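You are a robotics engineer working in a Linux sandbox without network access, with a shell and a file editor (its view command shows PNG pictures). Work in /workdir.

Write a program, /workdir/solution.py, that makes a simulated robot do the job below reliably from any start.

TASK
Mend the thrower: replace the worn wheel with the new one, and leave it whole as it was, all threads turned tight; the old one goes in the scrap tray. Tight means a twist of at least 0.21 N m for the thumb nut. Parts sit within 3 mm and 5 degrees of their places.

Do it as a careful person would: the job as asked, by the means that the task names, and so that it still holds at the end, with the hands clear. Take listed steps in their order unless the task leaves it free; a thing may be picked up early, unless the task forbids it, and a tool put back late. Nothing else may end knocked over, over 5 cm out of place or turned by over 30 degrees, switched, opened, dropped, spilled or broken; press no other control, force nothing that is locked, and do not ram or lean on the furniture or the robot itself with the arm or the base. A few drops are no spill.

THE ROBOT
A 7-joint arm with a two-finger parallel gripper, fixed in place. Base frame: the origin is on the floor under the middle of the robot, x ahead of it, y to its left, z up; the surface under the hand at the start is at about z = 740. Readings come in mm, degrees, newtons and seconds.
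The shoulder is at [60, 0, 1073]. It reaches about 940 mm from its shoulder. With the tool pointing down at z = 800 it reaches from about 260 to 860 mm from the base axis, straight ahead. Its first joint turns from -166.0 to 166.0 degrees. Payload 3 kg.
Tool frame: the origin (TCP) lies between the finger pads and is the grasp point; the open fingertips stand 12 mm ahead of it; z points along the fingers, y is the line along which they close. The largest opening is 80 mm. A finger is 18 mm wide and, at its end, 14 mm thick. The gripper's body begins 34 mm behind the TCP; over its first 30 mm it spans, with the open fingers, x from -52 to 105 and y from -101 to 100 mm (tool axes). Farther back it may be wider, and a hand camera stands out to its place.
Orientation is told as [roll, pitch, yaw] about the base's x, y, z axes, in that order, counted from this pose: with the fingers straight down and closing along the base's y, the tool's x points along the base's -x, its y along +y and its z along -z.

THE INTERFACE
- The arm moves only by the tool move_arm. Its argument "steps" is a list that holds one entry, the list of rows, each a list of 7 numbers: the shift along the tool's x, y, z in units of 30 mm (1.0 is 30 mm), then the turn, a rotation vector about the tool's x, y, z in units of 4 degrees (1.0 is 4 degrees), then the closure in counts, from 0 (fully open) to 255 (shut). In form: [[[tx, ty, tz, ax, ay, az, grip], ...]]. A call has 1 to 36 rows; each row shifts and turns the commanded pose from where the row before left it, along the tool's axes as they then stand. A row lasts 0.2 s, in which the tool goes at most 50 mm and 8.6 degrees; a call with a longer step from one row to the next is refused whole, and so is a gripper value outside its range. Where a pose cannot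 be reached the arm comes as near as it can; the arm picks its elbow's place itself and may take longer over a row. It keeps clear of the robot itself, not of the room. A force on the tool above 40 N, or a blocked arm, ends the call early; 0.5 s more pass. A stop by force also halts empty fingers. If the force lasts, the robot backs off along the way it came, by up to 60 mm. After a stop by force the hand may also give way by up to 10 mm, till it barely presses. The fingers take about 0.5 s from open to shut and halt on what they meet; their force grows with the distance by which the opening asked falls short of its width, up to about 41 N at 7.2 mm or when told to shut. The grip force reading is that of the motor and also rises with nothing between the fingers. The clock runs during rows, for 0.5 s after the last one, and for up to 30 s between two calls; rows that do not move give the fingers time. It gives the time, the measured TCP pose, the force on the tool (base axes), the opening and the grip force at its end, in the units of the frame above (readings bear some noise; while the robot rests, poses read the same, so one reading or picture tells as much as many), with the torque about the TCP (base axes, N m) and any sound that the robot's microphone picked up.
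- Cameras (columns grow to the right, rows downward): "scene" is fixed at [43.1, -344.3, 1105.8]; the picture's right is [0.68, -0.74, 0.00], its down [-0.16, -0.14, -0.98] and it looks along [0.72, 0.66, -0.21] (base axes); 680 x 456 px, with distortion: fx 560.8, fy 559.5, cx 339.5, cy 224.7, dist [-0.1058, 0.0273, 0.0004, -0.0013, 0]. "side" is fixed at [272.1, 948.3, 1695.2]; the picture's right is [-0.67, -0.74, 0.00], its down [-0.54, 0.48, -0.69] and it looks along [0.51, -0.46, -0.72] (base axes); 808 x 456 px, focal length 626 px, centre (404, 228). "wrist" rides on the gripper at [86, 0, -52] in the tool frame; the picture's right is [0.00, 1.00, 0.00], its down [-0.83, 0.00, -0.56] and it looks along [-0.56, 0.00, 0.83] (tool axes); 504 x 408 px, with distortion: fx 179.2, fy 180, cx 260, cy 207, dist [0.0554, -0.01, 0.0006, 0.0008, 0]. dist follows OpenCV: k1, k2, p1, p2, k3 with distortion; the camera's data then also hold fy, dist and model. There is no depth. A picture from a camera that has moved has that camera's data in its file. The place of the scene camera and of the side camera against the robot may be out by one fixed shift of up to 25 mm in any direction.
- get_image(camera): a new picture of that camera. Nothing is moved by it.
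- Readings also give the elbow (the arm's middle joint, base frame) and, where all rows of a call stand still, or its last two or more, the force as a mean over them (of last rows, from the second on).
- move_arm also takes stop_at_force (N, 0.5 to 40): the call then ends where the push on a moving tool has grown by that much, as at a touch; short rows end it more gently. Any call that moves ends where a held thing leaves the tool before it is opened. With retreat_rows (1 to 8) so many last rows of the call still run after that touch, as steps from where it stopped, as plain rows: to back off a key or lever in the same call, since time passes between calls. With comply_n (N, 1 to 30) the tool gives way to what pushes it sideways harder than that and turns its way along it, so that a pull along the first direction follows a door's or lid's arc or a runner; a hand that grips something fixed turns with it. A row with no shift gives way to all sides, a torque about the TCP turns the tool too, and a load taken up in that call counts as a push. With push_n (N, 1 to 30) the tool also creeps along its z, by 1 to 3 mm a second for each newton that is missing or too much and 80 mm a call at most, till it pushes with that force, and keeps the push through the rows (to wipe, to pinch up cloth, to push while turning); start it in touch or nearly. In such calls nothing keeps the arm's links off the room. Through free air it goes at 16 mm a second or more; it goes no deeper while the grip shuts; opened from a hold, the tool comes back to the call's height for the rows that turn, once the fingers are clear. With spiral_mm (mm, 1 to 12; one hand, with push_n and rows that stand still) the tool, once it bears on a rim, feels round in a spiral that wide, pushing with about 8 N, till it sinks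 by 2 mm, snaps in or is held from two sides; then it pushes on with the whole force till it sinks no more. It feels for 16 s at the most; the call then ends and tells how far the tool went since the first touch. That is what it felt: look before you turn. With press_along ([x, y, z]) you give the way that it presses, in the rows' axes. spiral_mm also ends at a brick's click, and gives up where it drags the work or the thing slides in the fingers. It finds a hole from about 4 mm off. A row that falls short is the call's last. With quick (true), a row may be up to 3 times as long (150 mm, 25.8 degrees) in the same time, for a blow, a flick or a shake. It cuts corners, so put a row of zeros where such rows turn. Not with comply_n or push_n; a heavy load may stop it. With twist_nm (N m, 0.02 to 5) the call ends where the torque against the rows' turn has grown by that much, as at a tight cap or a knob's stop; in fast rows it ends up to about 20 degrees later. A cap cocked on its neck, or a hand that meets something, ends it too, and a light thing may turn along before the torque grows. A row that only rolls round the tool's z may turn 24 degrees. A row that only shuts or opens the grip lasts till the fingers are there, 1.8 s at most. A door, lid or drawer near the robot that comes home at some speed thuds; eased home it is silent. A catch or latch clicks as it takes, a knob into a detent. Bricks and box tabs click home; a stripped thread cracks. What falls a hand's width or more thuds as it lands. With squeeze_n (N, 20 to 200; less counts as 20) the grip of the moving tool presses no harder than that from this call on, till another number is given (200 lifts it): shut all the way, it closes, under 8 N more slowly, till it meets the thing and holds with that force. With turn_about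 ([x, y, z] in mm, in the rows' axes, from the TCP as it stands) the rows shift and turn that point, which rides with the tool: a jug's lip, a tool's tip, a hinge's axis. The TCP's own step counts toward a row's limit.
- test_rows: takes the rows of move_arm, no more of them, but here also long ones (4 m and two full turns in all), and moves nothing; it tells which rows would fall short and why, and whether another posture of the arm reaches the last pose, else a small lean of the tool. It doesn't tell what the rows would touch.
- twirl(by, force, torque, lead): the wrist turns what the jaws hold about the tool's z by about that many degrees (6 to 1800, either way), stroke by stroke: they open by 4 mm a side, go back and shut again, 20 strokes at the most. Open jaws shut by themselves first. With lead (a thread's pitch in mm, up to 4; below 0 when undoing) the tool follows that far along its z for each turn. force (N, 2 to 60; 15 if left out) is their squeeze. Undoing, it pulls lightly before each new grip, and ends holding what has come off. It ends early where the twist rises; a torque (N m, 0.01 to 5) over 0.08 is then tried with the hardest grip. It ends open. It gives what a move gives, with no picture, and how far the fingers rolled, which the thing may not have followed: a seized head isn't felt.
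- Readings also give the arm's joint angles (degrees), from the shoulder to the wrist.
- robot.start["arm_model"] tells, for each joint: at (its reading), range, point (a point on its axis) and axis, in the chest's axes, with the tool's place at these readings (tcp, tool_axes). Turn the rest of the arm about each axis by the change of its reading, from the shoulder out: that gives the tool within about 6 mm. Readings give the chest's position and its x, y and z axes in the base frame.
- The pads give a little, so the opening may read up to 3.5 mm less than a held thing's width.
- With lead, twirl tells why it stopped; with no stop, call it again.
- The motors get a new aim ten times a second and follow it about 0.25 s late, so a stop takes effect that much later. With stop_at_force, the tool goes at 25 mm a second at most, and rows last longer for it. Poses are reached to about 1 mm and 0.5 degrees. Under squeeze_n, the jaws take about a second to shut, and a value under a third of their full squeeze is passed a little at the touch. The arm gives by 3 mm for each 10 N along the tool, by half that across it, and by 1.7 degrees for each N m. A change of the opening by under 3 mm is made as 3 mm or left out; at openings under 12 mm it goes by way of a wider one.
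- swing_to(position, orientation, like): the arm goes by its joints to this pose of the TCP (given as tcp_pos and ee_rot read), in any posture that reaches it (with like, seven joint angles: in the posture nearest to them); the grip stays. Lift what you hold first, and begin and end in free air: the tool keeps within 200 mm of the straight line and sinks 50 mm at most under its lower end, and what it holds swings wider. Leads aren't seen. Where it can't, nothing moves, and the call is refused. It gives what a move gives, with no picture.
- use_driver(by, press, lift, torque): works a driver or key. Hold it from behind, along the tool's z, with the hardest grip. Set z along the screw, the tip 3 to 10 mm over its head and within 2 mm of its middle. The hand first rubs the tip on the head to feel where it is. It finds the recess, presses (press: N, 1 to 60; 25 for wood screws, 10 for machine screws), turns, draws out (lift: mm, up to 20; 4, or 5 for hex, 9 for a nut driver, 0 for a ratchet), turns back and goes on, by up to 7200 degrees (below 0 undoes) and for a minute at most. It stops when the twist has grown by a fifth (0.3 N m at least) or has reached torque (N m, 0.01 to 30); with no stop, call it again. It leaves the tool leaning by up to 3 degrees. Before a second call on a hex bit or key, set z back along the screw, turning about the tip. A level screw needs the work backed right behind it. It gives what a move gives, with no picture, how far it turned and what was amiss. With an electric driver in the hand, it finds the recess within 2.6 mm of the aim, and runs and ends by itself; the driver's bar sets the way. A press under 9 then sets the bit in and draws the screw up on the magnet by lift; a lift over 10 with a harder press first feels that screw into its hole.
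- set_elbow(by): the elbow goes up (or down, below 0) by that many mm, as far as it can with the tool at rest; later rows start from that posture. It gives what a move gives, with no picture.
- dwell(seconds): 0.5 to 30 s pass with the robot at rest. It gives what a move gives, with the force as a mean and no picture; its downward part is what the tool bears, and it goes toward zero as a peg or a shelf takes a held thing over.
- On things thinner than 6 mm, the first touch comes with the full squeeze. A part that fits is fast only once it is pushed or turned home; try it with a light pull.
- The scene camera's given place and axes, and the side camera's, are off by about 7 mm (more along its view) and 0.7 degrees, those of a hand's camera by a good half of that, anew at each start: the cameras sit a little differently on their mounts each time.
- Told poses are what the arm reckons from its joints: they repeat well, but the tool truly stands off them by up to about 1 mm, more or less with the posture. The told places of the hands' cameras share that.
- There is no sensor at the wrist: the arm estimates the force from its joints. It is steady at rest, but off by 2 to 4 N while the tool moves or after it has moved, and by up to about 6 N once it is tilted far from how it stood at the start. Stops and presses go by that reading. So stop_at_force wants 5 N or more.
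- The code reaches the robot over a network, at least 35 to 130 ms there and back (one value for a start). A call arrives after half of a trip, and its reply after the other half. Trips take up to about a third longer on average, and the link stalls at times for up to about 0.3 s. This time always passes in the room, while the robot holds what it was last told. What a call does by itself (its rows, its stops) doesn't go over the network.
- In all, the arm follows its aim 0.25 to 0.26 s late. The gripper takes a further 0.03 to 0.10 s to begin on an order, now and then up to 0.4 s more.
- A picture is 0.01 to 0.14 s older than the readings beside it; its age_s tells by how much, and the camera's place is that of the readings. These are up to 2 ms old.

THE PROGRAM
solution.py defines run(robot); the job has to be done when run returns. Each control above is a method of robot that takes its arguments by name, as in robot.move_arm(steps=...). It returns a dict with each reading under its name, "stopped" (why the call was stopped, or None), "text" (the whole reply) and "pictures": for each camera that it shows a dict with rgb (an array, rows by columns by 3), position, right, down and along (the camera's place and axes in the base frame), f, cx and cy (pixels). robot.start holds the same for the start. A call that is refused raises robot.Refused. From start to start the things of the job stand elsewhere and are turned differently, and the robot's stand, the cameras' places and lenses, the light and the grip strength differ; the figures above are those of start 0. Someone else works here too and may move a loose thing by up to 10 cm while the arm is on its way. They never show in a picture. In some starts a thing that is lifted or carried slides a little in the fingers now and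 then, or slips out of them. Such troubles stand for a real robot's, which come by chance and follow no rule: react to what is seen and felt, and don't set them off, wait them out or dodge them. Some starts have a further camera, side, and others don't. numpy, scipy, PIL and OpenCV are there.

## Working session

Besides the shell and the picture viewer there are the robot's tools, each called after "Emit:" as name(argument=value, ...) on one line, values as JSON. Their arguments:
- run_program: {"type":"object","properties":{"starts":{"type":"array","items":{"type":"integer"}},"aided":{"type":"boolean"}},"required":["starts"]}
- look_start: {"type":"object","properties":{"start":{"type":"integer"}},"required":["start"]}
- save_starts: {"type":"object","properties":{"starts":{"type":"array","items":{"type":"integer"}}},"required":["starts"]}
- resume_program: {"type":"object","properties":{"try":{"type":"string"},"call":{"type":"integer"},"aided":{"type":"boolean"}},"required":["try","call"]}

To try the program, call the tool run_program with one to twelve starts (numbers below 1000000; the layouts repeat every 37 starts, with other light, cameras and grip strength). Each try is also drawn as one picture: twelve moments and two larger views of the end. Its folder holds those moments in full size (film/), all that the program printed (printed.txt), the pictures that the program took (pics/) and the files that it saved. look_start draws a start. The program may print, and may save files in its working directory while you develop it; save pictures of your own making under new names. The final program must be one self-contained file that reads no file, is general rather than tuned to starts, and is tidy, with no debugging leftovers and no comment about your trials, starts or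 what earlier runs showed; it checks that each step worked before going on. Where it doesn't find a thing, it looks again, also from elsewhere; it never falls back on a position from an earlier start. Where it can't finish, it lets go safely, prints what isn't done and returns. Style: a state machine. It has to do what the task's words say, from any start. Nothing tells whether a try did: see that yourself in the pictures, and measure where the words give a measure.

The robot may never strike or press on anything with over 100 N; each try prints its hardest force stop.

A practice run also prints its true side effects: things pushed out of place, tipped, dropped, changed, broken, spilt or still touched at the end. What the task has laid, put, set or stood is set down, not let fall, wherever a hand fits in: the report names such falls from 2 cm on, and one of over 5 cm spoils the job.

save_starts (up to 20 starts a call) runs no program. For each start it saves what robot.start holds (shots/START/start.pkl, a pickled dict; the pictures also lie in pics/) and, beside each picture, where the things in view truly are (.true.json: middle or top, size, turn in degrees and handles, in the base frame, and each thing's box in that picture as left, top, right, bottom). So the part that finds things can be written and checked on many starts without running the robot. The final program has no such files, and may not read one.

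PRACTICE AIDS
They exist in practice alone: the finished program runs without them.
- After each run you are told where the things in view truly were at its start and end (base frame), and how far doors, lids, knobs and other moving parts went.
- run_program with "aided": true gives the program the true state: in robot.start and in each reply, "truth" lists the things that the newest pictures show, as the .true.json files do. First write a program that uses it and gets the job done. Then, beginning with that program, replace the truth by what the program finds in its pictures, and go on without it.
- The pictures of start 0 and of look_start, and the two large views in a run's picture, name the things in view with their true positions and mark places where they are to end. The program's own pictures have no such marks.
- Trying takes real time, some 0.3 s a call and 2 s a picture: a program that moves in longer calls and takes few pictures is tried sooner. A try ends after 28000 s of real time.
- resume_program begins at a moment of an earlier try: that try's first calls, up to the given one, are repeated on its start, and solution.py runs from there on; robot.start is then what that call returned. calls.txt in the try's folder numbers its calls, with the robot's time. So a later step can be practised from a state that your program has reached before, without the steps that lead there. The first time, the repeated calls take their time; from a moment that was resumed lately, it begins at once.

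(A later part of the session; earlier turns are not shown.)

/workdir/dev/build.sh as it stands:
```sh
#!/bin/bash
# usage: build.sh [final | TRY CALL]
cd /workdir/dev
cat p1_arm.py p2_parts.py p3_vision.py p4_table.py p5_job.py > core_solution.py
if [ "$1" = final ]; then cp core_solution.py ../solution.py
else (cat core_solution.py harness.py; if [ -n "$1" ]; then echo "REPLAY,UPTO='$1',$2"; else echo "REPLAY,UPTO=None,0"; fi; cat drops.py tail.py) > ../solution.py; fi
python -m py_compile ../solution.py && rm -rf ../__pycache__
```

```bash
cd /workdir/dev; sed -n 1,480p p5_job.py
```

```text
# ---------------------------------------------------------------------------- looking about
HOVER = 65.0                 # the hand looks at a thing from this far above its grip
AMPLE = 15.0                 # more room than this round the hand is no gain
SEARCH_SPOTS = [(-60, -260), (-220, -100), (140, -260), (-220, 150), (-120, -440), (-40, 230),
                (-260, -330), (170, 0), (0, 0)]


class Looker:
    """Finds things with the hand's camera."""

    def __init__(self, robot):
        self.robot, self.arm = robot, Arm(robot)
        self.wood, self.mount = wood_hue(robot.start["pictures"]["wrist"]), np.zeros(6)
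        self.table = None
        self.hood_held, self.hood_near = False, None

    @property
    def cruise(self):
        """The height at which the hand, with a part in it, passes over all that it works on."""
        if self.table is None:
            return TABLE_ABOUT + HOOD_TOP + 70
        if self.table.hood is None:
            return self.table.z + 280
        return max(solid[:, 2].max() for solid in self.table.solids()) + 38

    def look(self):
        picture = self.robot.get_image(camera="wrist")["pictures"]["wrist"]
        view = View(picture, self.wood, self.mount, Pose(self.arm.pos, self.arm.axes), self.arm.opening)
        if self.table and not self.hood_held:
            self.table.note(view)
        return view

    def look_from(self, point, axes):
        """A picture from a pose, or from as near to it as the arm's length and tall things allow."""
        arm, obstacles = self.arm, self.table.obstacles() if self.table else np.zeros((0, 3))
        point = arm.within_reach(point, axes)
        for _ in range(30):
            if arm.clearance(obstacles, point, axes, WIDE_OPEN) > AMPLE:
                break
            point = point + (15 * UP if point[2] < self.cruise else turn_z(arm.bearing(point)) @ (-15, 0, 0))
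        arm.travel(point, axes, self.cruise, None if arm.gap == 0 else WIDE_OPEN)
        return self.look()

    def look_down_on(self, point, height=60.0):
        """A picture from that far above the cruising height, with the camera nearly over a point."""
        axes = attitude(self.arm.bearing(point))
        return self.look_from(at_height(point - 30 * axes[:, 0], self.cruise + height), axes)

    def search(self, near):
        """Yields pictures: of a place, of its surroundings, and then of the whole table."""
        around = near + [(-140, 0, 0), (70, 110, 0), (70, -110, 0)] @ turn_z(self.arm.bearing(near)).T
        spots = sorted((self.table.thrower.at((*xy, 0)) for xy in SEARCH_SPOTS), key=lambda spot: apart(spot, near))
        for spot in [near, *around, *spots]:
            if apart(spot, self.arm.shoulder) > 330:
                yield self.look_down_on(spot)

    def locate_tray(self, near):
        for view in self.search(near):
            tray = find_tray(view, self.table.z)
            if tray:
                self.table.tray = tray
                return view
        raise Missing("the scrap tray is nowhere to be seen")

    def locate_hood(self):
        """Finds the hood, however it lies."""
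        levels = self.table.z + HOOD_HEIGHT + np.array([0, 25, 50, 75])
        for view in self.search(self.hood_near):
            spot = blue_spot(view, levels[1])
            if spot is not None:
                view = self.look_down_on(spot + turn_z(self.arm.bearing(spot)) @ (30, 0, 0), 0)
                guesses = [match_hood(view, at_height(spot, level)) for level in levels]
                self.table.hood = measure_hood(view, [guess for guess in guesses if guess])
                if self.table.hood:
                    return
        raise Missing("the hood is nowhere to be seen")

    def locate(self, thing):
        """Searches for a part and finds out how it lies."""
        near, refuted = thing.pose.place, []
        for view in self.search(near):
            for place in self.table.likely_places(view, thing, near)[:3]:
                if all(np.linalg.norm(place - other) > thing.part.radius for other in refuted):
                    if self.examine(thing, place):
                        return
                    refuted.append(place)
        raise Missing(f"the {thing.part.name} is nowhere to be seen")

    def examine(self, thing, place):
        """Whether a part lies at a place, by close pictures from above and from two sides."""
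        views = []
        for turn, beyond in ((0, 70), (-80, -30), (130, -30)):
            axes = attitude(self.arm.bearing(place) + turn)
            views.append(self.look_from(place + (HOVER + thing.part.height) * UP - beyond * axes[:, 0], axes))
        if views[0].share((BLUE,), place + ring(25)) > 0.4:      # it may be a mark on a hood that was moved
            self.hood_near = place
            self.locate_hood()
        solids = self.table.screens(thing, place)
        fit = fit_anyhow([Patch(view, thing.part, place, solids) for view in views], place, thing.pose.axes[:, 2])
        if fit.match < GOOD_MATCH or self.table.is_twin(thing, fit.pose):
            return False
        thing.pose, thing.where = fit.pose, Where.ASTRAY
        if self.table.is_parked(thing):
            thing.where = Where.PARKED
        print(f"The {thing.part.name} is {thing.where.value}, tilted by {fit.pose.tilt:.0f} degrees.")
        return True

    def sees(self, thing):
        """Whether a new picture shows a part as it is thought to lie. Its pose is then made exact."""
        ground = thing.ground
        patches = [Patch(self.look(), thing.part, ground, self.table.screens(thing, ground))]
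        fit = fit_part(patches, ground, thing.pose.axes, 2)
        if fit.match < GOOD_MATCH or apart(fit.pose.place, thing.pose.place) > 9:
            return False
        thing.pose = fit.pose
        return True


# ---------------------------------------------------------------------------- handling
TURNING_LEANS = (0, 15, 18, 21, 24, 27, 30)
TURNING_GAP, FEELING_GAP = 44.0, 12.0
TIGHTENING_SQUEEZE = 36
SLIDE = 8.0                  # a part may have slid this far in the fingers and still be fitted
HOOD_LIFT = 105.0


@dataclass
class Hold:
    """A pose of the hand, the opening with which it comes, and the width of what it takes."""
    point: np.ndarray
    axes: np.ndarray
    gap: float
    width: float
    cost: float = 0.0
    centred: bool = True

    def is_like(self, other):
        return apart(self.point, other.point) < 50 and np.trace(self.axes.T @ other.axes) > 2.85


def open_gap(width):
    return min(width + 18, WIDE_OPEN)


def grip_point(thing, lean):
    """Where the TCP takes a part: by its widest piece, the fingers clear of what it lies on."""
    part, pose = thing.part, thing.pose
    waist, heights = pose.at(np.mean(part.drums[-1][1:]) * UP), pose.at(part.rims)[..., 2]
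    return at_height(waist, max(waist[2], heights.max() - 24, heights.min() + max(part.grip, finger_depth(lean) + 1)))


def righting_lean(part, axis):
    """For a part with a given axis in the tool's frame: the lean in which the hand can set it down
    most upright, and the tilt that is left then."""
    if abs(axis[1]) > 0.7:
        return 0.0, 90.0
    middle = np.mean(LEAN_RANGE)
    upright = middle + wrap(np.degrees(np.arctan2(axis[0], -axis[2])) - middle, 360 if 180 in part.stances else 180)
    lean = np.clip(upright, *LEAN_RANGE)
    return lean, abs(upright - lean)


class Handler(Looker):
    """Takes things, carries them, sets them down and turns them."""

    def __init__(self, robot):
        super().__init__(robot)
        self.failed = []         # holds with which something went wrong; their like is avoided

    def best_hold(self, holds, obstacles, least):
        """The hold with the best balance of cost and room, of those that can be reached; or None."""
        arm, best_score, best = self.arm, -np.inf, None
        obstacles = obstacles[np.linalg.norm((obstacles - holds[0].point)[:, :2], axis=1) < 290]
        yaws = np.array([arm.angles(hold.point, hold.axes)[0] for hold in holds])
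        rolls = yaws - arm.bearing(holds[0].point) - np.mean(ROLL_RANGE)
        for hold in holds:
            hold.cost += 40 * sum(hold.is_like(other) for other in self.failed)
        costs = [hold.cost for hold in holds] + 0.02 * np.abs(yaws - arm.yaw) + 0.2 * np.maximum(np.abs(rolls) - 110, 0)
        for cost, roll, hold in sorted(zip(costs, rolls, holds), key=lambda entry: entry[0]):
            if AMPLE - cost <= best_score:
                break
            if (abs(roll) < np.ptp(ROLL_RANGE) / 2
                    and all(arm.reaches(hold.point + up * UP, hold.axes) for up in (0, HOVER))):
                free = arm.clearance(obstacles, hold.point, hold.axes, hold.gap, hold.width)
                score = min(free, AMPLE) - cost + min(free - 2, 0) * 15
                if free >= least and score > best_score:
                    best_score, best = score, hold
        return best

    def holds_on(self, thing, wanted):
        """The ways to take a part. Those cost least after which it is upright, in a wanted lean if any."""
        part, axis = thing.part, thing.pose.axes[:, 2]
        for lean in (LEAN_RANGE[0], -15, *TURNING_LEANS, 40, LEAN_RANGE[1]):
            point = grip_point(thing, lean)
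            for yaw in heading(axis) + np.arange(0, 360, 10):
                axes = attitude(yaw, lean)
                askew = np.degrees(np.arcsin(min(abs(axis @ axes[:, 1]), 1)))
                if not 15 < askew < 85:
                    width = part.width if askew <= 15 else part.height
                    cost = (0.3 * min(askew, 90 - askew) + 0.5 * righting_lean(part, axis @ axes)[1] + 0.2 * abs(lean)
                            + 25 * (thing.pose.tilt < 1 and wanted not in (None, lean)))
                    for aside, (gap, extra) in product((0, 4, -4), ((open_gap(width), 0), (width + 9, 7))):
                        yield Hold(point + turn_z(yaw) @ (aside, 0, 0), axes, gap, width,
                                   cost + extra + 7 * abs(aside), centred=not aside)

    # ------------------------------------------------------------------------ taking parts
    def check_held(self, thing):
        if abs(self.arm.opening - thing.width) > 3.5:
            raise Trouble(f"the hand does not hold the {thing.part.name}")

    def take(self, thing, point, width, anyhow=False):
        """From above: down round a part, and shut on a width; or, if that will do, on it in any way."""
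        arm = self.arm
        if apart(point, arm.aim) > 0.2:
            arm.approach(at_height(point, arm.aim[2]))
        arm.approach(point, short=3.5)
        arm.set_gap(0)
        thing.width = arm.opening if anyhow and thing.part.could_read(arm.opening) else width
        self.check_held(thing)

    def lift(self, thing, force=20):
        """Draws what the fingers have taken a little way up; from then on it counts as held."""
        arm, lying = self.arm, thing.pose
        tool = Pose(arm.pos, arm.axes)
        thing.pose, thing.where = Pose(tool.local(lying.place), arm.axes.T @ lying.axes), Where.HELD
        with suppress(Trouble):
            if force:
                arm.approach(arm.aim + 15 * UP, force=force)
            else:
                arm.rise(15, step=3)
        self.check_held(thing)
        if arm.pos[2] < tool.place[2] + 10:
            thing.pose, thing.where = lying, Where.SEATED if thing.is_near_home(lying.place, 5) else Where.LOST
            raise Trouble(f"the {thing.part.name} does not come up")

    def free_hand(self):
        arm = self.arm
        arm.set_gap(min(arm.opening + 14, WIDE_OPEN) if arm.gap == 0 else arm.gap)
        arm.rise(max(self.cruise - arm.aim[2], 0), step=12)

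    def take_off_shaft(self, thing):
        part, thing.pose = thing.part, Pose(thing.home, np.eye(3))
        point = grip_point(thing, 0)
        self.arm.travel(point + 30 * UP, attitude(self.table.thrower.yaw), self.cruise, open_gap(part.width))
        self.take(thing, point, part.width)
        self.lift(thing, force=None)
        self.arm.rise(part.pin, step=10)
        self.check_held(thing)

    def retrieve(self, thing):
        """Finds a lost part. A small one that is back on its shaft is taken off it at once."""
        part = thing.part
        if part in (CAP, SPACER) and thing.is_near_home(thing.pose.place, 30):
            view = self.look_down_on(thing.home, 0)
            if view.share(part.colours, thing.home + ring(0.7 * part.radius, part.height)) > 0.3:
                try:
                    return self.take_off_shaft(thing)
                except Trouble:
                    if thing.where is not Where.LOST:
                        raise
                    self.free_hand()
        self.locate(thing)

    def pick_up(self, thing, wanted=None):
        """Picks a loose part up, wherever and however it lies. Returns whether it stood upright and
        is held by its middle."""
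        part, unseen, misses = thing.part, [], 0
        for _ in range(8):
            if thing.where is Where.SEATED and part is not NUT:
                self.take_off_shaft(thing)
                return True
            if thing.where is Where.LOST:
                self.retrieve(thing)
            if thing.where is Where.HELD:
                return False
            holds, obstacles = list(self.holds_on(thing, wanted)), self.table.obstacles(thing)
            hold = self.best_hold(holds, obstacles[obstacles[:, 2] > thing.ground[2] + 2.5], -4)
            if hold is None:
                thing.where = Where.LOST
                raise Missing(f"the hand cannot get at the {part.name}")
            try:
                self.arm.travel(hold.point + HOVER * UP, hold.axes, self.cruise, hold.gap)
                before = thing.pose.place
                if not self.sees(thing) and all(apart(before, place) > 3 for place in unseen):
                    unseen.append(before)        # if it is found there again, it is only hidden from here
                    thing.where = Where.LOST
                    continue
                self.take(thing, hold.point + thing.pose.place - before, hold.width, anyhow=misses > 0)
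            except Trouble as trouble:
                print(f"Another look is needed: {trouble}.")
                self.failed.append(hold)
                misses += 1
                thing.pose, thing.where = Pose(thing.pose.place, np.eye(3)), Where.LOST
                self.free_hand()
                continue
            upright = thing.pose.tilt < 0.01 and hold.centred and abs(thing.width - hold.width) < 2
            self.lift(thing)
            return upright
        raise Missing(f"the {part.name} could not be picked up")

    def fetch(self, thing, lean=0):
        """Gets a loose part into the hand so that it is upright in a given lean."""
        for _ in range(8):
            if self.pick_up(thing, lean) and abs(self.arm.angles(self.arm.aim, self.arm.aim_axes)[1] - lean) < 1.5:
                return
            self.park(thing)
        raise Trouble(f"the {thing.part.name} will not stand upright")

    # ------------------------------------------------------------------------ setting parts down
    @staticmethod
    def hang(thing, axes):
        """How far a held part reaches below the TCP in an attitude."""
        return -(thing.pose.at(thing.part.rims) @ axes[2]).min()

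    def can_right(self, point, direction, obstacles):
        """Whether a part that lies at a point, its top in some direction, can be taken in a steep lean."""
        return any(self.arm.reaches(point, axes) and self.arm.clearance(obstacles, point, axes, 50) > 6
                   for axes in (attitude(direction + 180, LEAN_RANGE[0]), attitude(direction, LEAN_RANGE[1])))

    def hold_over(self, thing, ground, lean, obstacles, least):
        """The best way to set a held part down on a place with a lean, or None."""
        point = ground + max(self.hang(thing, attitude(0, lean)), finger_depth(lean)) * UP
        obstacles = obstacles[obstacles[:, 2] > ground[2] + 2.5]
        holds = [Hold(point, attitude(yaw, lean), thing.width + 12, thing.width) for yaw in range(0, 360, 10)]
        for hold in holds:
            axis = hold.axes @ thing.pose.axes[:, 2]
            if abs(axis[2]) < 0.7:
                hold.cost = 20 * sum(not self.can_right(point, heading(axis) + off, obstacles) for off in (-15, 15))
        return self.best_hold(holds, obstacles, least)

    def set_down(self, thing, hold, ground):
        """From above: down until the part bears on the ground, and away without it."""
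        arm = self.arm
        self.check_held(thing)
        arm.creep(hold.point + 20 * UP, 5, BUMP)
        if arm.touch_down(hold.point[2]) > 2 * SLIDE:
            raise Trouble(f"something lies under the {thing.part.name}")
        self.check_held(thing)
        middle = Pose(arm.pos, arm.axes).at(thing.pose.at(thing.part.height / 2 * UP))
        axes = arm.axes @ thing.pose.axes
        arm.set_gap(hold.gap)
        thing.pose = Pose(at_height(middle, ground[2]), axes if abs(axes[2, 2]) < 0.7 else np.eye(3))
        thing.where = Where.ASTRAY
        arm.rise(25, step=12)
        arm.run(arm.line(arm.aim, arm.aim + (HOVER - 25) * UP, 25, gap=open_gap(thing.width)))

    def free_spot(self, thing, lean, ample):
        """A place on the table for a held part, and the way to set it down there."""
        arm, obstacles, options = self.arm, self.table.obstacles(), []
        for spot in self.table.spots(thing.part, ample)[:400]:
            if arm.reaches(spot + turn_z(arm.bearing(spot)) @ (30, 0, FINGER_TIP), attitude(arm.bearing(spot))):
                hold = self.hold_over(thing, spot, lean, obstacles, 12)
                options += [(spot, hold)] if hold else []
                if len(options) == 15 or hold and not hold.cost:
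                    break
        if not options:
            raise Trouble(f"there is no room for the {thing.part.name}")
        return min(options, key=lambda option: option[1].cost)

    def park(self, thing):
        """Sets a held part down on a free spot of the table, as upright as the hand can."""
        arm, part, table = self.arm, thing.part, self.table
        lean, tilt = righting_lean(part, thing.pose.axes[:, 2])
        for _ in range(4):
            spot, hold = self.free_spot(thing, lean, ample=65 if tilt < 2 else 115)
            self.failed.append(hold)             # until it has worked
            arm.travel(hold.point + (HOVER + part.radius) * UP, hold.axes, self.cruise)
            self.check_held(thing)
            view = self.look()
            held = thing.pose.at(part.solid) * 1.2 + 2 * SLIDE * UP * (part.solid[:, 2:] == 0)
            view.covered |= view.outline(view.tool.at(held))
            if table.confirm(view, table.within(spot, part.radius + 30)):
                self.set_down(thing, hold, spot)
                self.failed.pop()
                thing.where = Where.PARKED if tilt < 2 and self.sees(thing) else Where.LOST
                return
        raise Trouble(f"there is no free spot for the {part.name}")

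    def put_aside(self, thing):
        """Sees to it that a part that is off the thrower stands upright on the table."""
        for _ in range(8):
            if thing.where is Where.LOST:
                self.retrieve(thing)
            if thing.where not in (Where.HELD, Where.ASTRAY):
                return
            if thing.where is Where.ASTRAY:
                self.pick_up(thing)
            self.park(thing)
        raise Trouble(f"the {thing.part.name} will not stand upright")

    def bring_over_seat(self, thing, axes):
        self.arm.travel(thing.home + (self.hang(thing, axes) + thing.part.pin + 20) * UP, axes, self.cruise)
        self.check_held(thing)

    def slip_on(self, thing, short=0.0):
        """From above its pin: lowers a held part to so far short of its seat, feeling for the hole."""
        arm = self.arm
        rest = thing.home[2] + short + self.hang(thing, arm.aim_axes)
        for _ in range(3):
            left = arm.touch_down(rest, beyond=4)
            self.check_held(thing)
            if left < 1.8:
                return
            captured = arm.feel_for_hole()
            self.check_held(thing)
            if arm.pos[2] < rest + (SLIDE if captured else 1.8):
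                return
        raise Trouble(f"the {thing.part.name} does not go on")

    def leave_on_seat(self, thing):
        """Lets go of a part, and feels with the fingertips whether it is all the way down."""
        arm, part = self.arm, thing.part
        arm.run([(at_height(arm.aim, arm.pos[2]), arm.aim_axes, 0)])
        arm.set_gap(open_gap(part.width))
        thing.pose, thing.where = Pose(thing.home, np.eye(3)), Where.LOST
        top = thing.home + (part.height + finger_depth(arm.angles(arm.aim, arm.aim_axes)[1])) * UP
        arm.run(arm.line(arm.aim, top + 14 * UP, 12))
        arm.set_gap(FEELING_GAP)
        left = arm.touch_down(top[2], beyond=5)
        arm.rise(25, step=12)
        if abs(left) > 2.3:
            raise Trouble(f"the {part.name} is not felt on its seat")
        thing.where = Where.SEATED

    # ------------------------------------------------------------------------ threads
    def turning_range(self, nut):
        """The least lean with which the hand can turn a nut well, and the yaws that it has then."""
        point = nut.home + NUT.grip * UP
        for lean in TURNING_LEANS:
            yaws = self.arm.bearing(point) + np.arange(100 if lean else ROLL_RANGE[0] + 3, ROLL_RANGE[1] - 18)
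            yaws = [yaw for yaw in yaws if self.arm.reaches(point, attitude(yaw, lean))]
            if len(yaws) > 80:
                break
        if len(yaws) < 30:
            raise Trouble("a thumb nut is out of reach")
        return lean, yaws[0], yaws[-1]

    @staticmethod
    def nut_point(nut):
        return nut.home + (NUT.grip + np.clip(nut.undone * PITCH / 360, 0, THREAD_LENGTH)) * UP

    def take_nut(self, nut, axes):
        self.arm.travel(self.nut_point(nut) + 35 * UP, axes, self.cruise, TURNING_GAP)
        self.take(nut, self.nut_point(nut), NUT.width)

    def stroke(self, nut, first, last, lean, lead, squeeze):
        """Takes a new grip on a nut at one yaw and turns it to another, the hand leading it up or
        down a little."""
        arm = self.arm
        point = at_height(nut.home, arm.pos[2])
        poses = [(point, attitude(arm.yaw, lean), arm.gap)]
        if abs(arm.yaw - first) > 1:
            poses += [(point, attitude(arm.yaw, lean), TURNING_GAP)]
            point = self.nut_point(nut)
            poses += arm.sweep(point, arm.yaw, first, lean, TURNING_GAP)
            poses += poses[-1:]
        poses += [(point, attitude(first, lean), 0), (point + lead * UP, attitude(first, lean), 0)]
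        arm.run(poses + arm.sweep(point + lead * UP, first, last, lean, 0), squeeze_n=squeeze)
        self.check_held(nut)
        nut.undone += last - first

    def comes_up(self):
        """Whether the held nut follows a light pull; if not, the hand goes back down."""
        arm, start = self.arm, self.arm.aim
        for pull in (4, 8):
            arm.run([(start + pull * UP, arm.aim_axes, 0)])
            if arm.aim[2] - arm.pos[2] > 2:
                arm.run([(start, arm.aim_axes, 0)])
                return False
        return True

    def feel_twist(self, lean):
        """The mean torque on the hand over three small turns in the tightening sense."""
        arm, readings = self.arm, []
        for _ in range(3):
            arm.run([(arm.aim, attitude(arm.yaw - 3, lean), arm.gap)])
            readings.append(arm.twist)
        return float(np.mean(readings))
```

```bash
cd /workdir/dev; sed -n 481,970p p5_job.py
```

```text
    def idle_twist(self, point, yaw, lean):
        """What the torque reads near a yaw while the open fingers turn round a nut."""
        arm = self.arm
        arm.run([(point, arm.aim_axes, TURNING_GAP)] + arm.sweep(point, arm.yaw, yaw + 31, lean, TURNING_GAP)
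                + arm.sweep(point, yaw + 31, yaw, lean, TURNING_GAP))
        return np.mean([self.feel_twist(lean) for _ in range(2)])

    def lift_nut(self, nut):
        nut.pose = Pose(self.arm.pos - NUT.grip * UP, np.eye(3))
        self.lift(nut)

    def unscrew(self, nut):
        lean, low, high = self.turning_range(nut)
        self.take_nut(nut, attitude(low, lean))
        nut.where = Where.SEATED
        while nut.undone < 2 * 360 * THREAD_LENGTH / PITCH:
            self.stroke(nut, low, high, lean, 3, FULL_SQUEEZE)
            if self.arm.aim[2] - self.arm.pos[2] < 1.2 and self.comes_up():
                return self.lift_nut(nut)
        raise Trouble("a thumb nut does not come off")

    def start_nut(self, nut, lean, low, high):
        """Sets a nut on its stud and turns it until its thread holds it."""
        self.fetch(nut, lean)
        self.bring_over_seat(nut, attitude(high, lean))
        self.slip_on(nut, THREAD_LENGTH)
        nut.pose, nut.where = Pose(nut.home, np.eye(3)), Where.LOST
        nut.undone = start = 360 * THREAD_LENGTH / PITCH
        while nut.undone > start - 450:
            self.stroke(nut, high, low, lean, -2, TIGHTENING_SQUEEZE)
        if self.comes_up():
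            self.lift_nut(nut)
            raise Trouble("a thumb nut does not take its thread")
        nut.where = Where.SEATED

    def screw_on(self, nut):
        """Turns a nut down its stud until the fingers slip on it, measuring the torque."""
        arm = self.arm
        lean, low, high = self.turning_range(nut)
        low += 9
        if nut.where is Where.SEATED:
            self.take_nut(nut, attitude(high, lean))
        else:
            self.start_nut(nut, lean, low, high)
        while nut.undone > 30:
            self.stroke(nut, high, low, lean, -1, TIGHTENING_SQUEEZE)
        idle, passed = self.idle_twist(self.nut_point(nut), low + 9, lean), 0
        while passed < 2:
            if nut.undone < -1000:
                nut.undone = 0.0
                raise Trouble("a thumb nut does not get tight")
            squeeze = TIGHTENING_SQUEEZE if nut.undone > -500 else FULL_SQUEEZE
            self.stroke(nut, min(high, low + (50 if passed else 100)), low, lean, -1, squeeze)
            twist = self.feel_twist(lean) - idle
            passed = passed + 1 if twist > 1.25 * TIGHT else 0
        print(f"A thumb nut is tight at {twist:.2f} N m.")
        nut.undone = 0.0
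        try:
            self.leave_on_seat(nut)
        except Trouble:
            nut.where = Where.SEATED
            raise
        nut.where = Where.TIGHT

    # ------------------------------------------------------------------------ the hood
    def reaches_handle(self, hood, spare):
        handle = hood.at(HANDLE)
        return all(self.arm.reaches(handle + turn_z(self.arm.bearing(handle)) @ (out, 0, up), hood.axes @ attitude(90))
                   for out, up in ((spare, 0), (spare, 150), (-90, 0)))

    def lose_hood(self):
        self.hood_held, self.hood_near, self.table.hood = False, self.arm.pos, None

    def draw_hood_in(self):
        """Draws a hood that lies too far out nearer, with the shut fingers in its ball hole or behind its handle."""
        arm, hood, obstacles = self.arm, self.table.hood, self.table.obstacles()
        hole, inward = hood.at((*BALL_HOLE[:2], 0)), -turn_z(arm.bearing(hood.place))[:, 0]
        holds = [Hold(hole + offset * inward + (finger_depth(lean) + tips) * UP, attitude(yaw, lean), 0, 0,
                      cost=abs(lean) / 5 + 3 * tips)
                 for offset, tips in ((0, -7), (15, -7), (15, 8), (25, 8))
                 for lean in (LEAN_RANGE[0], 0, 20, 30, 40, LEAN_RANGE[1]) for yaw in range(0, 360, 10)]
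        hold = self.best_hold(holds, obstacles[np.linalg.norm(obstacles - hole, axis=1) > BALL_HOLE[2] + 1], 0)
        if hold is None:
            raise Missing("the hood is out of reach")
        way = min(arm.stretch(hood.at(HANDLE), hood.axes @ attitude(90)) - WRIST_REACH[1] + 60, 120)
        arm.travel(hold.point + 35 * UP, hold.axes, self.cruise, 0)
        self.lose_hood()
        arm.approach(hold.point)
        arm.creep(hold.point + way * inward, 5, 20)
        arm.run(arm.line(arm.aim, arm.aim + 40 * UP - 8 * inward, 10))
        self.free_hand()

    def take_hood(self):
        """Measures the hood afresh from above its handle, takes hold of that and lifts it clear."""
        arm, table = self.arm, self.table
        for _ in range(5):
            if table.hood is None:
                self.locate_hood()
            expected = table.hood
            if arm.stretch(expected.at(HANDLE), expected.axes @ attitude(90)) > WRIST_REACH[1] + 4:
                self.draw_hood_in()
                continue
            arm.travel(expected.at(HANDLE + 90 * UP), expected.axes @ attitude(90), self.cruise, 40)
            table.hood = hood = measure_hood(self.look(), [expected])
            if hood is None:
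                self.lose_hood()
            elif np.linalg.norm(hood.place - expected.place) < 10 and hood.angle_to(expected) < 5:
                break
        else:
            raise Trouble("the pictures of the hood do not agree")
        arm.travel(hood.at(HANDLE + 60 * UP), hood.axes @ attitude(90), 0)
        self.lose_hood()
        arm.approach(hood.at(HANDLE), short=4)
        arm.set_gap(0)
        self.check_hood_held()
        self.hood_held = True
        arm.approach(at_height(arm.aim, table.thrower.place[2] + HANDLE[2] + HOOD_LIFT), force=25)

    def check_hood_held(self):
        if abs(self.arm.opening - HANDLE_WIDTH) > 3.5:
            raise Trouble("the hand does not hold the hood")

    def held_hood(self):
        """The pose of the hood in the hand, where it may have slid or swung."""
        self.check_hood_held()
        view, guesses = self.look(), []
        for swing, slide in ((0, 0), (0, 12), (-18, 5), (18, 5)):
            axes = self.arm.axes @ attitude(90, swing).T
            guesses.append(Pose(self.arm.pos - axes @ (HANDLE + slide * UP), axes))
        rough = tip_hood(view, guesses)
        return fit_hood([view], rough, (10,) * 6) or rough

    def carry_hood(self, goal, above, high=False):
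        """Takes the held hood to so far above a pose; a high way leads over the thrower."""
        hood, arm = self.held_hood(), self.arm
        turn = goal.axes @ hood.axes.T
        offset = turn @ (arm.pos - hood.place) + arm.aim - arm.pos
        level = self.table.thrower.place[2] + HOOD_LIFT + offset[2] + 130 * np.sin(np.radians(hood.tilt))
        arm.travel(goal.place + above * UP + offset, turn @ arm.aim_axes, level if high else 0)

    def release_hood(self, near):
        """Lets go of the hood and measures where it lies."""
        self.check_hood_held()
        self.arm.set_gap(40)
        self.lose_hood()
        self.arm.rise(25, step=12)
        self.arm.rise(65, step=25)
        self.table.hood = measure_hood(self.look(), [near])
        if self.table.hood is None:
            raise Trouble("the hood is not seen where it was set down")

    def park_hood(self):
        spot = self.table.hood_spot
        self.carry_hood(spot, 50, high=True)
        self.carry_hood(spot, 20)
        self.arm.touch_down(self.arm.aim[2] - 20)
        self.release_hood(spot)


# ---------------------------------------------------------------------------- the job
CALIBRATION_VIEWS = [((-35, -25, 95), -55), ((-35, 0, 95), 50), ((-45, -25, 90), 160)]
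TRIES = 8                    # of each state


class State(Enum):
    SURVEY = "find the thrower, the new wheel and the scrap tray"
    UNDO_NUTS = "undo the thumb nuts"
    LIFT_HOOD = "lift the hood off"
    GATHER_NUTS = "have the thumb nuts at hand"
    CHOOSE_WHEEL = "tell which wheel is worn"
    PULL_CAP = "pull the shaft cap off"
    TAKE_SPACER = "take the spacer off"
    SCRAP_WHEEL = "put the worn wheel in the scrap tray"
    FIT_WHEEL = "fit the new wheel"
    FIT_SPACER = "put the spacer back"
    FIT_CAP = "press the shaft cap on"
    FIT_HOOD = "put the hood back"
    FIT_NUTS = "turn the thumb nuts tight"
    INSPECT = "check the finished work"
    DONE = "done"


class Job(Handler):
    """The state machine. Each state has a method that does what is left of its step, checks it
    and names the next state; after a trouble the hand is freed and the state begins again."""

    def __init__(self, robot):
        super().__init__(robot)
        self.nuts, self.stacks = [], []
        self.cap = self.spacer = self.worn_wheel = self.new_wheel = None
        self.mishaps = (Trouble, robot.Refused, ValueError, cv2.error)      # the last two: a fit that breaks down

    def find_thrower(self):
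        """The hood's rough pose and the picture that showed it."""
        level = TABLE_ABOUT + HOOD_TOP
        views = [View(picture, wood_hue(picture)) for picture in self.robot.start["pictures"].values()]
        guesses = [blue_spot(view, level - 25) for view in views]
        guesses = [guess for guess in guesses if guess is not None and apart(guess, self.arm.shoulder) < 1000]
        guesses += [self.arm.shoulder + turn_z(bearing) @ (600, 0, 0) for bearing in (30, 75, -15, -60, 120)]
        for guess in guesses:
            for _ in range(2):
                view = self.look_down_on(guess - turn_z(self.arm.bearing(guess)) @ (95, 0, 0), 130)
                guess = blue_spot(view, level - 10)
                if guess is None:
                    break
                rough = match_hood(view, at_height(guess, level))
                rough = rough and fit_hood([view], rough, (20, 20, 0, 0, 0, 10))
                if rough and apart(rough.place, view.camera.place) < 260:
                    return rough, view
        raise Missing("the thrower is nowhere to be seen")

    def measure_thrower(self):
        """The thrower's exact pose, from pictures that also calibrate the camera and from a touch."""
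        arm = self.arm
        rough, overview = self.find_thrower()
        views = [overview] + [self.look_from(rough.at(local), attitude(rough.yaw + yaw))
                              for local, yaw in CALIBRATION_VIEWS]
        rough = fit_hood(views, rough, (20, 20, 10, 0, 0, 10), self.mount)
        if rough is None:
            raise Trouble("the pictures of the hood do not agree")
        arm.travel(rough.at((-50, -55, FINGER_TIP + 25)), arm.aim_axes, self.cruise, gap=0)
        error = arm.touch_down(rough.place[2] + FINGER_TIP, beyond=20)
        arm.run(arm.line(arm.aim, arm.aim + 20 * UP, 8, gap=WIDE_OPEN))
        thrower = fit_hood(views, Pose(rough.place + error * UP, rough.axes), (20, 20, 0, 0, 0, 10), self.mount)
        if thrower is None or abs(error) > 18:
            raise Trouble("what the fingers felt does not agree with the pictures")
        return thrower, views

    def survey(self):
        self.mount, self.table = np.zeros(6), None
        thrower, views = self.measure_thrower()
        beside = thrower.at((*SEARCH_SPOTS[0], 0))
        views.append(self.look_down_on(beside, 100))
        table = self.table = Table(thrower, views)
        self.nuts = [Thing.seated(NUT, thrower, xy) for xy in STUDS]
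        self.stacks = [[Thing.seated(part, thrower, xy) for part in (CAP, SPACER, NEW_WHEEL)] for xy in SHAFTS]
        self.new_wheel = Thing(NEW_WHEEL, None, Pose(beside, np.eye(3)), Where.LOST)
        table.things = [*self.nuts, *self.stacks[0], *self.stacks[1], self.new_wheel]
        self.locate_tray(beside)
        self.locate(self.new_wheel)
        table.choose_hood_spot(self.reaches_handle)
        return State.UNDO_NUTS

    def undo_nuts(self):
        for nut in self.nuts:
            if nut.where in (Where.SEATED, Where.TIGHT):
                self.unscrew(nut)
            try:
                self.put_aside(nut)
            except Missing as trouble:
                print(f"That has to wait until the hood is off: {trouble}.")
        return State.LIFT_HOOD

    def hood_is_aside(self):
        table, hood = self.table, self.table.hood
        return (hood.tilt < 2.5 and abs(hood.place[2] - HOOD_HEIGHT - table.z) < 4
                and (apart(hood.place, table.hood_spot.place) < 15
                     or outside_hood(hood, np.vstack(table.solids()[:1] + [table.tray.place] + [
                         thing.ground for thing in table.others()])).min() > 80))

    def lift_hood(self):
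        table = self.table
        if table.hood is None:
            self.locate_hood()
        if not self.hood_is_aside():
            for _ in range(3):
                view = self.look_down_on(table.hood_spot.place)
                if table.confirm(view, outside_hood(table.hood_spot, table.cells) < 10):
                    break
                table.choose_hood_spot(self.reaches_handle)
            self.take_hood()
            self.park_hood()
            if not self.hood_is_aside():
                raise Trouble("the hood does not stand on the table")
        table.hood_spot = Pose(at_height(table.hood.place, table.z + HOOD_HEIGHT), turn_z(table.hood.yaw))
        return State.GATHER_NUTS

    def gather_nuts(self):
        for nut in self.nuts:
            self.put_aside(nut)
        return State.FIT_HOOD if self.new_wheel.where is Where.SEATED else State.CHOOSE_WHEEL

    def look_inside(self):
        thrower = self.table.thrower
        return self.look_from(thrower.at((0, 0, 80)), attitude(thrower.yaw))

    def choose_wheel(self):
        view = self.look_inside()
        orange = [view.share(NEW_WHEEL.colours, wheel.home + ring(23, NEW_WHEEL.height)) for *_, wheel in self.stacks]
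        if min(orange) > 0.2 or max(orange) < 0.4:
            raise Trouble("it is not clear which wheel is worn")
        self.cap, self.spacer, self.worn_wheel = self.stacks[int(np.argmin(orange))]
        self.worn_wheel.part, self.new_wheel.home = WORN_WHEEL, self.worn_wheel.home
        return State.PULL_CAP

    def pull_cap(self):
        if self.cap.where is Where.SEATED:
            self.take_off_shaft(self.cap)
        self.put_aside(self.cap)
        return State.TAKE_SPACER

    def take_spacer(self):
        if self.spacer.where is Where.SEATED:
            self.take_off_shaft(self.spacer)
        self.put_aside(self.spacer)
        return State.SCRAP_WHEEL

    def check_scrapped(self):
        table, wheel = self.table, self.worn_wheel
        view = self.locate_tray(table.tray.place)
        places = [place for place in table.likely_places(view, wheel, table.tray.place)[:2] if table.in_tray(place)]
        if not places:
            wheel.where = Where.LOST
            return False
        wheel.pose, wheel.where = Pose(places[0], np.eye(3)), Where.SCRAPPED
        return True

    def hold_in_tray(self):
        """A place in the scrap tray and the way to set the worn wheel down there, or None for both.
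        The hand leans only if the tray is too far off."""
        tray, obstacles = self.table.tray, self.table.obstacles()
        for lean, inward in product((0, -15, 25), (0, 18)):
            ground = tray.place + turn_z(self.arm.bearing(tray.place)) @ (-inward, 0, TRAY_FLOOR)
            hold = self.hold_over(self.worn_wheel, ground, lean, obstacles, -3)
            if hold:
                return ground, hold
        return None, None

    def scrap_wheel(self):
        arm, table, wheel = self.arm, self.table, self.worn_wheel
        self.fetch(wheel)
        confirmed = False        # by a picture from higher up, in which the wheel hides none of the tray
        for _ in range(4):
            expected, (ground, hold) = table.tray.place, self.hold_in_tray()
            if hold:
                arm.travel(at_height(hold.point, self.cruise), hold.axes, self.cruise)
                self.check_held(wheel)
                tray = table.tray if confirmed else find_tray(self.look(), table.z)
                if tray and apart(tray.place, expected) < 10:
                    break
            self.locate_tray(expected)
            confirmed = apart(table.tray.place, expected) < 6
        else:
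            raise Trouble("the hand cannot get into the scrap tray")
        self.set_down(wheel, hold, ground)
        if not self.check_scrapped():
            raise Trouble("the worn wheel is not seen in the scrap tray")
        return State.INSPECT if self.new_wheel.where is Where.SEATED else State.FIT_WHEEL

    def fit_wheel(self):
        wheel, arm, yaw = self.new_wheel, self.arm, self.table.thrower.yaw
        self.fetch(wheel)
        self.bring_over_seat(wheel, attitude(yaw))
        top = arm.pos + (NEW_WHEEL.height - self.hang(wheel, arm.axes)) * UP
        hub = find_hub(self.look(), top)
        if hub is None or apart(hub[0], top) > 4:
            raise Trouble("the new wheel has slid in the fingers")
        arm.travel(arm.aim, attitude(arm.yaw + np.clip(wrap(yaw - hub[1], 60), -28, 28)), 0)
        self.slip_on(wheel)
        self.leave_on_seat(wheel)
        return State.FIT_SPACER

    def fit_spacer(self):
        self.fetch(self.spacer)
        self.bring_over_seat(self.spacer, attitude(self.table.thrower.yaw))
        self.slip_on(self.spacer)
        self.leave_on_seat(self.spacer)
        return State.FIT_CAP

    def fit_cap(self):
        cap, arm = self.cap, self.arm
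        self.fetch(cap)
        self.bring_over_seat(cap, attitude(self.table.thrower.yaw))
        arm.sounds = ""
        self.slip_on(cap, 1.5)
        for force in (25, 36, 40):
            if "snap" not in arm.sounds:
                arm.creep(arm.aim - 18 * UP, 2, force)
        if "snap" not in arm.sounds:
            raise Trouble("the shaft cap does not snap home")
        self.leave_on_seat(cap)
        if self.look_inside().share(CAP.colours, cap.home + ring(6, CAP.height)) < 0.3:
            cap.where = Where.LOST
            raise Trouble("the shaft cap is not seen on its shaft")
        return State.FIT_HOOD

    def hood_is_on(self):
        hood, seat = self.table.hood, self.table.thrower
        return hood is not None and np.linalg.norm(hood.place - seat.place) < 2.5 and hood.angle_to(seat) < 1.5

    def fit_hood(self):
        arm, seat = self.arm, self.table.thrower
        if self.table.hood is None:
            self.locate_hood()
        if not self.hood_is_on():
            self.take_hood()
            self.carry_hood(seat, HOOD_LIFT, high=True)
            self.carry_hood(seat, 30)
            for nudge in [(0, 0, 0)] * 2 + list(ring(0.8, count=6)):
                self.carry_hood(Pose(seat.at(nudge), seat.axes), 18)
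                arm.touch_down(arm.aim[2] - 18, beyond=6)
                if self.held_hood().place[2] < seat.place[2] + 4:
                    break
                arm.rise(10)
            else:
                raise Trouble("the hood does not go over the studs")
            self.release_hood(seat)
            if not self.hood_is_on():
                raise Trouble("the hood does not sit on the thrower")
        return State.FIT_NUTS

    def fit_nuts(self):
        try:
            for nut in self.nuts:
                if nut.where is not Where.TIGHT:
                    self.screw_on(nut)
        except Missing as trouble:
            print(f"The hood has to come off again: {trouble}.")
            return State.UNDO_NUTS
        return State.INSPECT

    def inspect(self):
        seat = self.table.thrower
        if not self.check_scrapped():
            return State.SCRAP_WHEEL
        view = self.look_down_on(seat.at((20, 0, 0)), 40)
        hood = measure_hood(view, [seat])
        if (hood is None or apart(hood.place, seat.place) > 3
                or any(view.share(NUT.colours, nut.home + ring(9, NUT.height)) < 0.5 for nut in self.nuts)):
            raise Trouble("the thrower does not look whole")
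        return State.DONE

    def recover(self):
        """After a trouble: sets down what is still in the hand, and notes what has left it."""
        arm = self.arm
        held = next((thing for thing in self.table.things if thing.where is Where.HELD), None) if self.table else None
        grips = arm.gap == 0 and arm.opening > 7 and "left the tool" not in arm.stopped
        if grips and self.hood_held:
            self.park_hood()
        elif grips and held:
            held.width = arm.opening
            self.park(held)
            held.where = Where.LOST
        else:
            if held:
                held.pose, held.where = Pose(arm.pos, np.eye(3)), Where.LOST
            if self.hood_held:
                self.lose_hood()
            self.free_hand()

    def give_up(self):
        """Lets go safely and takes the hand away."""
        arm = self.arm
        try:
            self.recover()
        except self.mishaps:
            with suppress(*self.mishaps):
                if arm.gap == 0:
                    arm.touch_down(TABLE_ABOUT)
            with suppress(*self.mishaps):
                self.free_hand()

    def run(self):
        state, entries, troubled = State.SURVEY, dict.fromkeys(State, 0), False
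        while state is not State.DONE and entries[state] < TRIES:
            print(f"Next: {state.value}.")
            entries[state] += 1
            try:
                if troubled:
                    self.recover()
                    troubled = False
                state = getattr(self, state.name.lower())()
            except self.mishaps as trouble:
                print(f"That did not work: {trouble}.")
                entries[state] += 2 * isinstance(trouble, Missing)
                troubled = True
        if state is State.DONE:
            print("The thrower is mended.")
        else:
            self.give_up()
            states = list(State)
            print("Not done: " + "; ".join(step.value for step in states[states.index(state):-1]) + ".")


def run(robot):
    Job(robot).run()
```

```bash
cd /workdir/dev; ./build.sh; awk 'length>120' core_solution.py; ls ../runs | tail -5
```

```text
036_start13
036_start16
036_start27
036_start29
036_start6
```

Emit:
run_program(starts=[27,29])

```text
start 27: the program ran to its end; ended at 426 s after 133 calls; force stops 0; side effects: none; picture: runs/037_start27/film.png
truly, at the start (base frame, mm): drive wheel middle [700.0, 407.0, 809.0], turned -90.0 degrees; brass spacer middle [700.0, 407.0, 827.0], turned -90.0 degrees; new wheel middle [608.0, 226.0, 754.0], turned -91.0 degrees; blue hood middle [725.0, 350.0, 831.0], turned -90.0 degrees; thumb nut middle [781.0, 422.0, 867.0], turned -90.0 degrees; thumb nut middle [781.0, 278.0, 867.0], turned -90.0 degrees; worn wheel middle [700.0, 293.0, 809.0], turned -90.0 degrees; thrower scrap top [690.0, 79.0, 744.0], turned -49.0 degrees
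truly, at the end (base frame, mm): drive wheel middle [700.0, 407.0, 809.0], turned -90.0 degrees; brass spacer middle [700.0, 407.0, 827.0], turned -90.0 degrees; new wheel middle [608.0, 226.0, 754.0], turned -91.0 degrees; brass spacer middle [700.0, 293.0, 827.0], turned -90.0 degrees; blue hood middle [931.0, -136.0, 788.0], turned -89.0 degrees; shaft cap middle [700.0, 407.0, 839.0], turned -90.0 degrees; shaft cap middle [700.0, 293.0, 839.0], turned -90.0 degrees; thumb nut middle [555.0, 441.0, 752.0], turned -150.0 degrees; thumb nut middle [535.0, 341.0, 752.0], turned -121.0 degrees; worn wheel middle [700.0, 293.0, 809.0], turned -90.0 degrees; thrower scrap top [690.0, 79.0, 744.0], turned -49.0 degrees; tennis ball middle [1068.0, -135.0, 776.0], turned -89.0 degrees; tennis ball middle [1070.0, -50.0, 776.0], turned -89.0 degrees; scrap tray middle [690.0, 79.0, 755.0], turned -49.0 degrees; green ball tray middle [1107.0, -89.0, 765.0], turned -89.0 degrees; tennis ball middle [1143.0, -163.0, 776.0], turned -89.0 degrees

start 29: the program ran to its end; ended at 355 s after 133 calls; force stops 0; side effects: none; picture: runs/037_start29/film.png
truly, at the start (base frame, mm): drive wheel middle [419.0, 571.0, 809.0], turned -45.0 degrees; new wheel middle [692.0, 271.0, 754.0], turned -137.0 degrees; blue hood middle [477.0, 548.0, 831.0], turned -45.0 degrees; thumb nut middle [466.0, 639.0, 867.0], turned -45.0 degrees; thumb nut middle [568.0, 537.0, 867.0], turned -45.0 degrees; worn wheel middle [500.0, 490.0, 809.0], turned -45.0 degrees; thrower scrap top [682.0, 466.0, 744.0], turned 122.0 degrees
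truly, at the end (base frame, mm): drive wheel middle [419.0, 571.0, 809.0], turned -45.0 degrees; brass spacer middle [419.0, 571.0, 827.0], turned -45.0 degrees; new wheel middle [692.0, 271.0, 754.0], turned -137.0 degrees; brass spacer middle [500.0, 490.0, 827.0], turned -45.0 degrees; blue hood middle [203.0, 752.0, 788.0], turned -45.0 degrees; shaft cap middle [419.0, 571.0, 839.0], turned -45.0 degrees; shaft cap middle [500.0, 490.0, 839.0], turned -45.0 degrees; thumb nut middle [268.0, 477.0, 752.0], turned 68.0 degrees; thumb nut middle [348.0, 418.0, 752.0], turned -52.0 degrees; worn wheel middle [500.0, 490.0, 809.0], turned -45.0 degrees; thrower scrap top [682.0, 466.0, 744.0], turned 122.0 degrees; ball thrower leaflet middle [455.0, 1032.0, 873.0], turned -29.0 degrees
```

```bash
cd /workdir; for s in 27 29; do echo == $s; cat runs/037_start$s/printed.txt | cut -c1-200 | tail -30; done
```

```text
== 27
== 29
```

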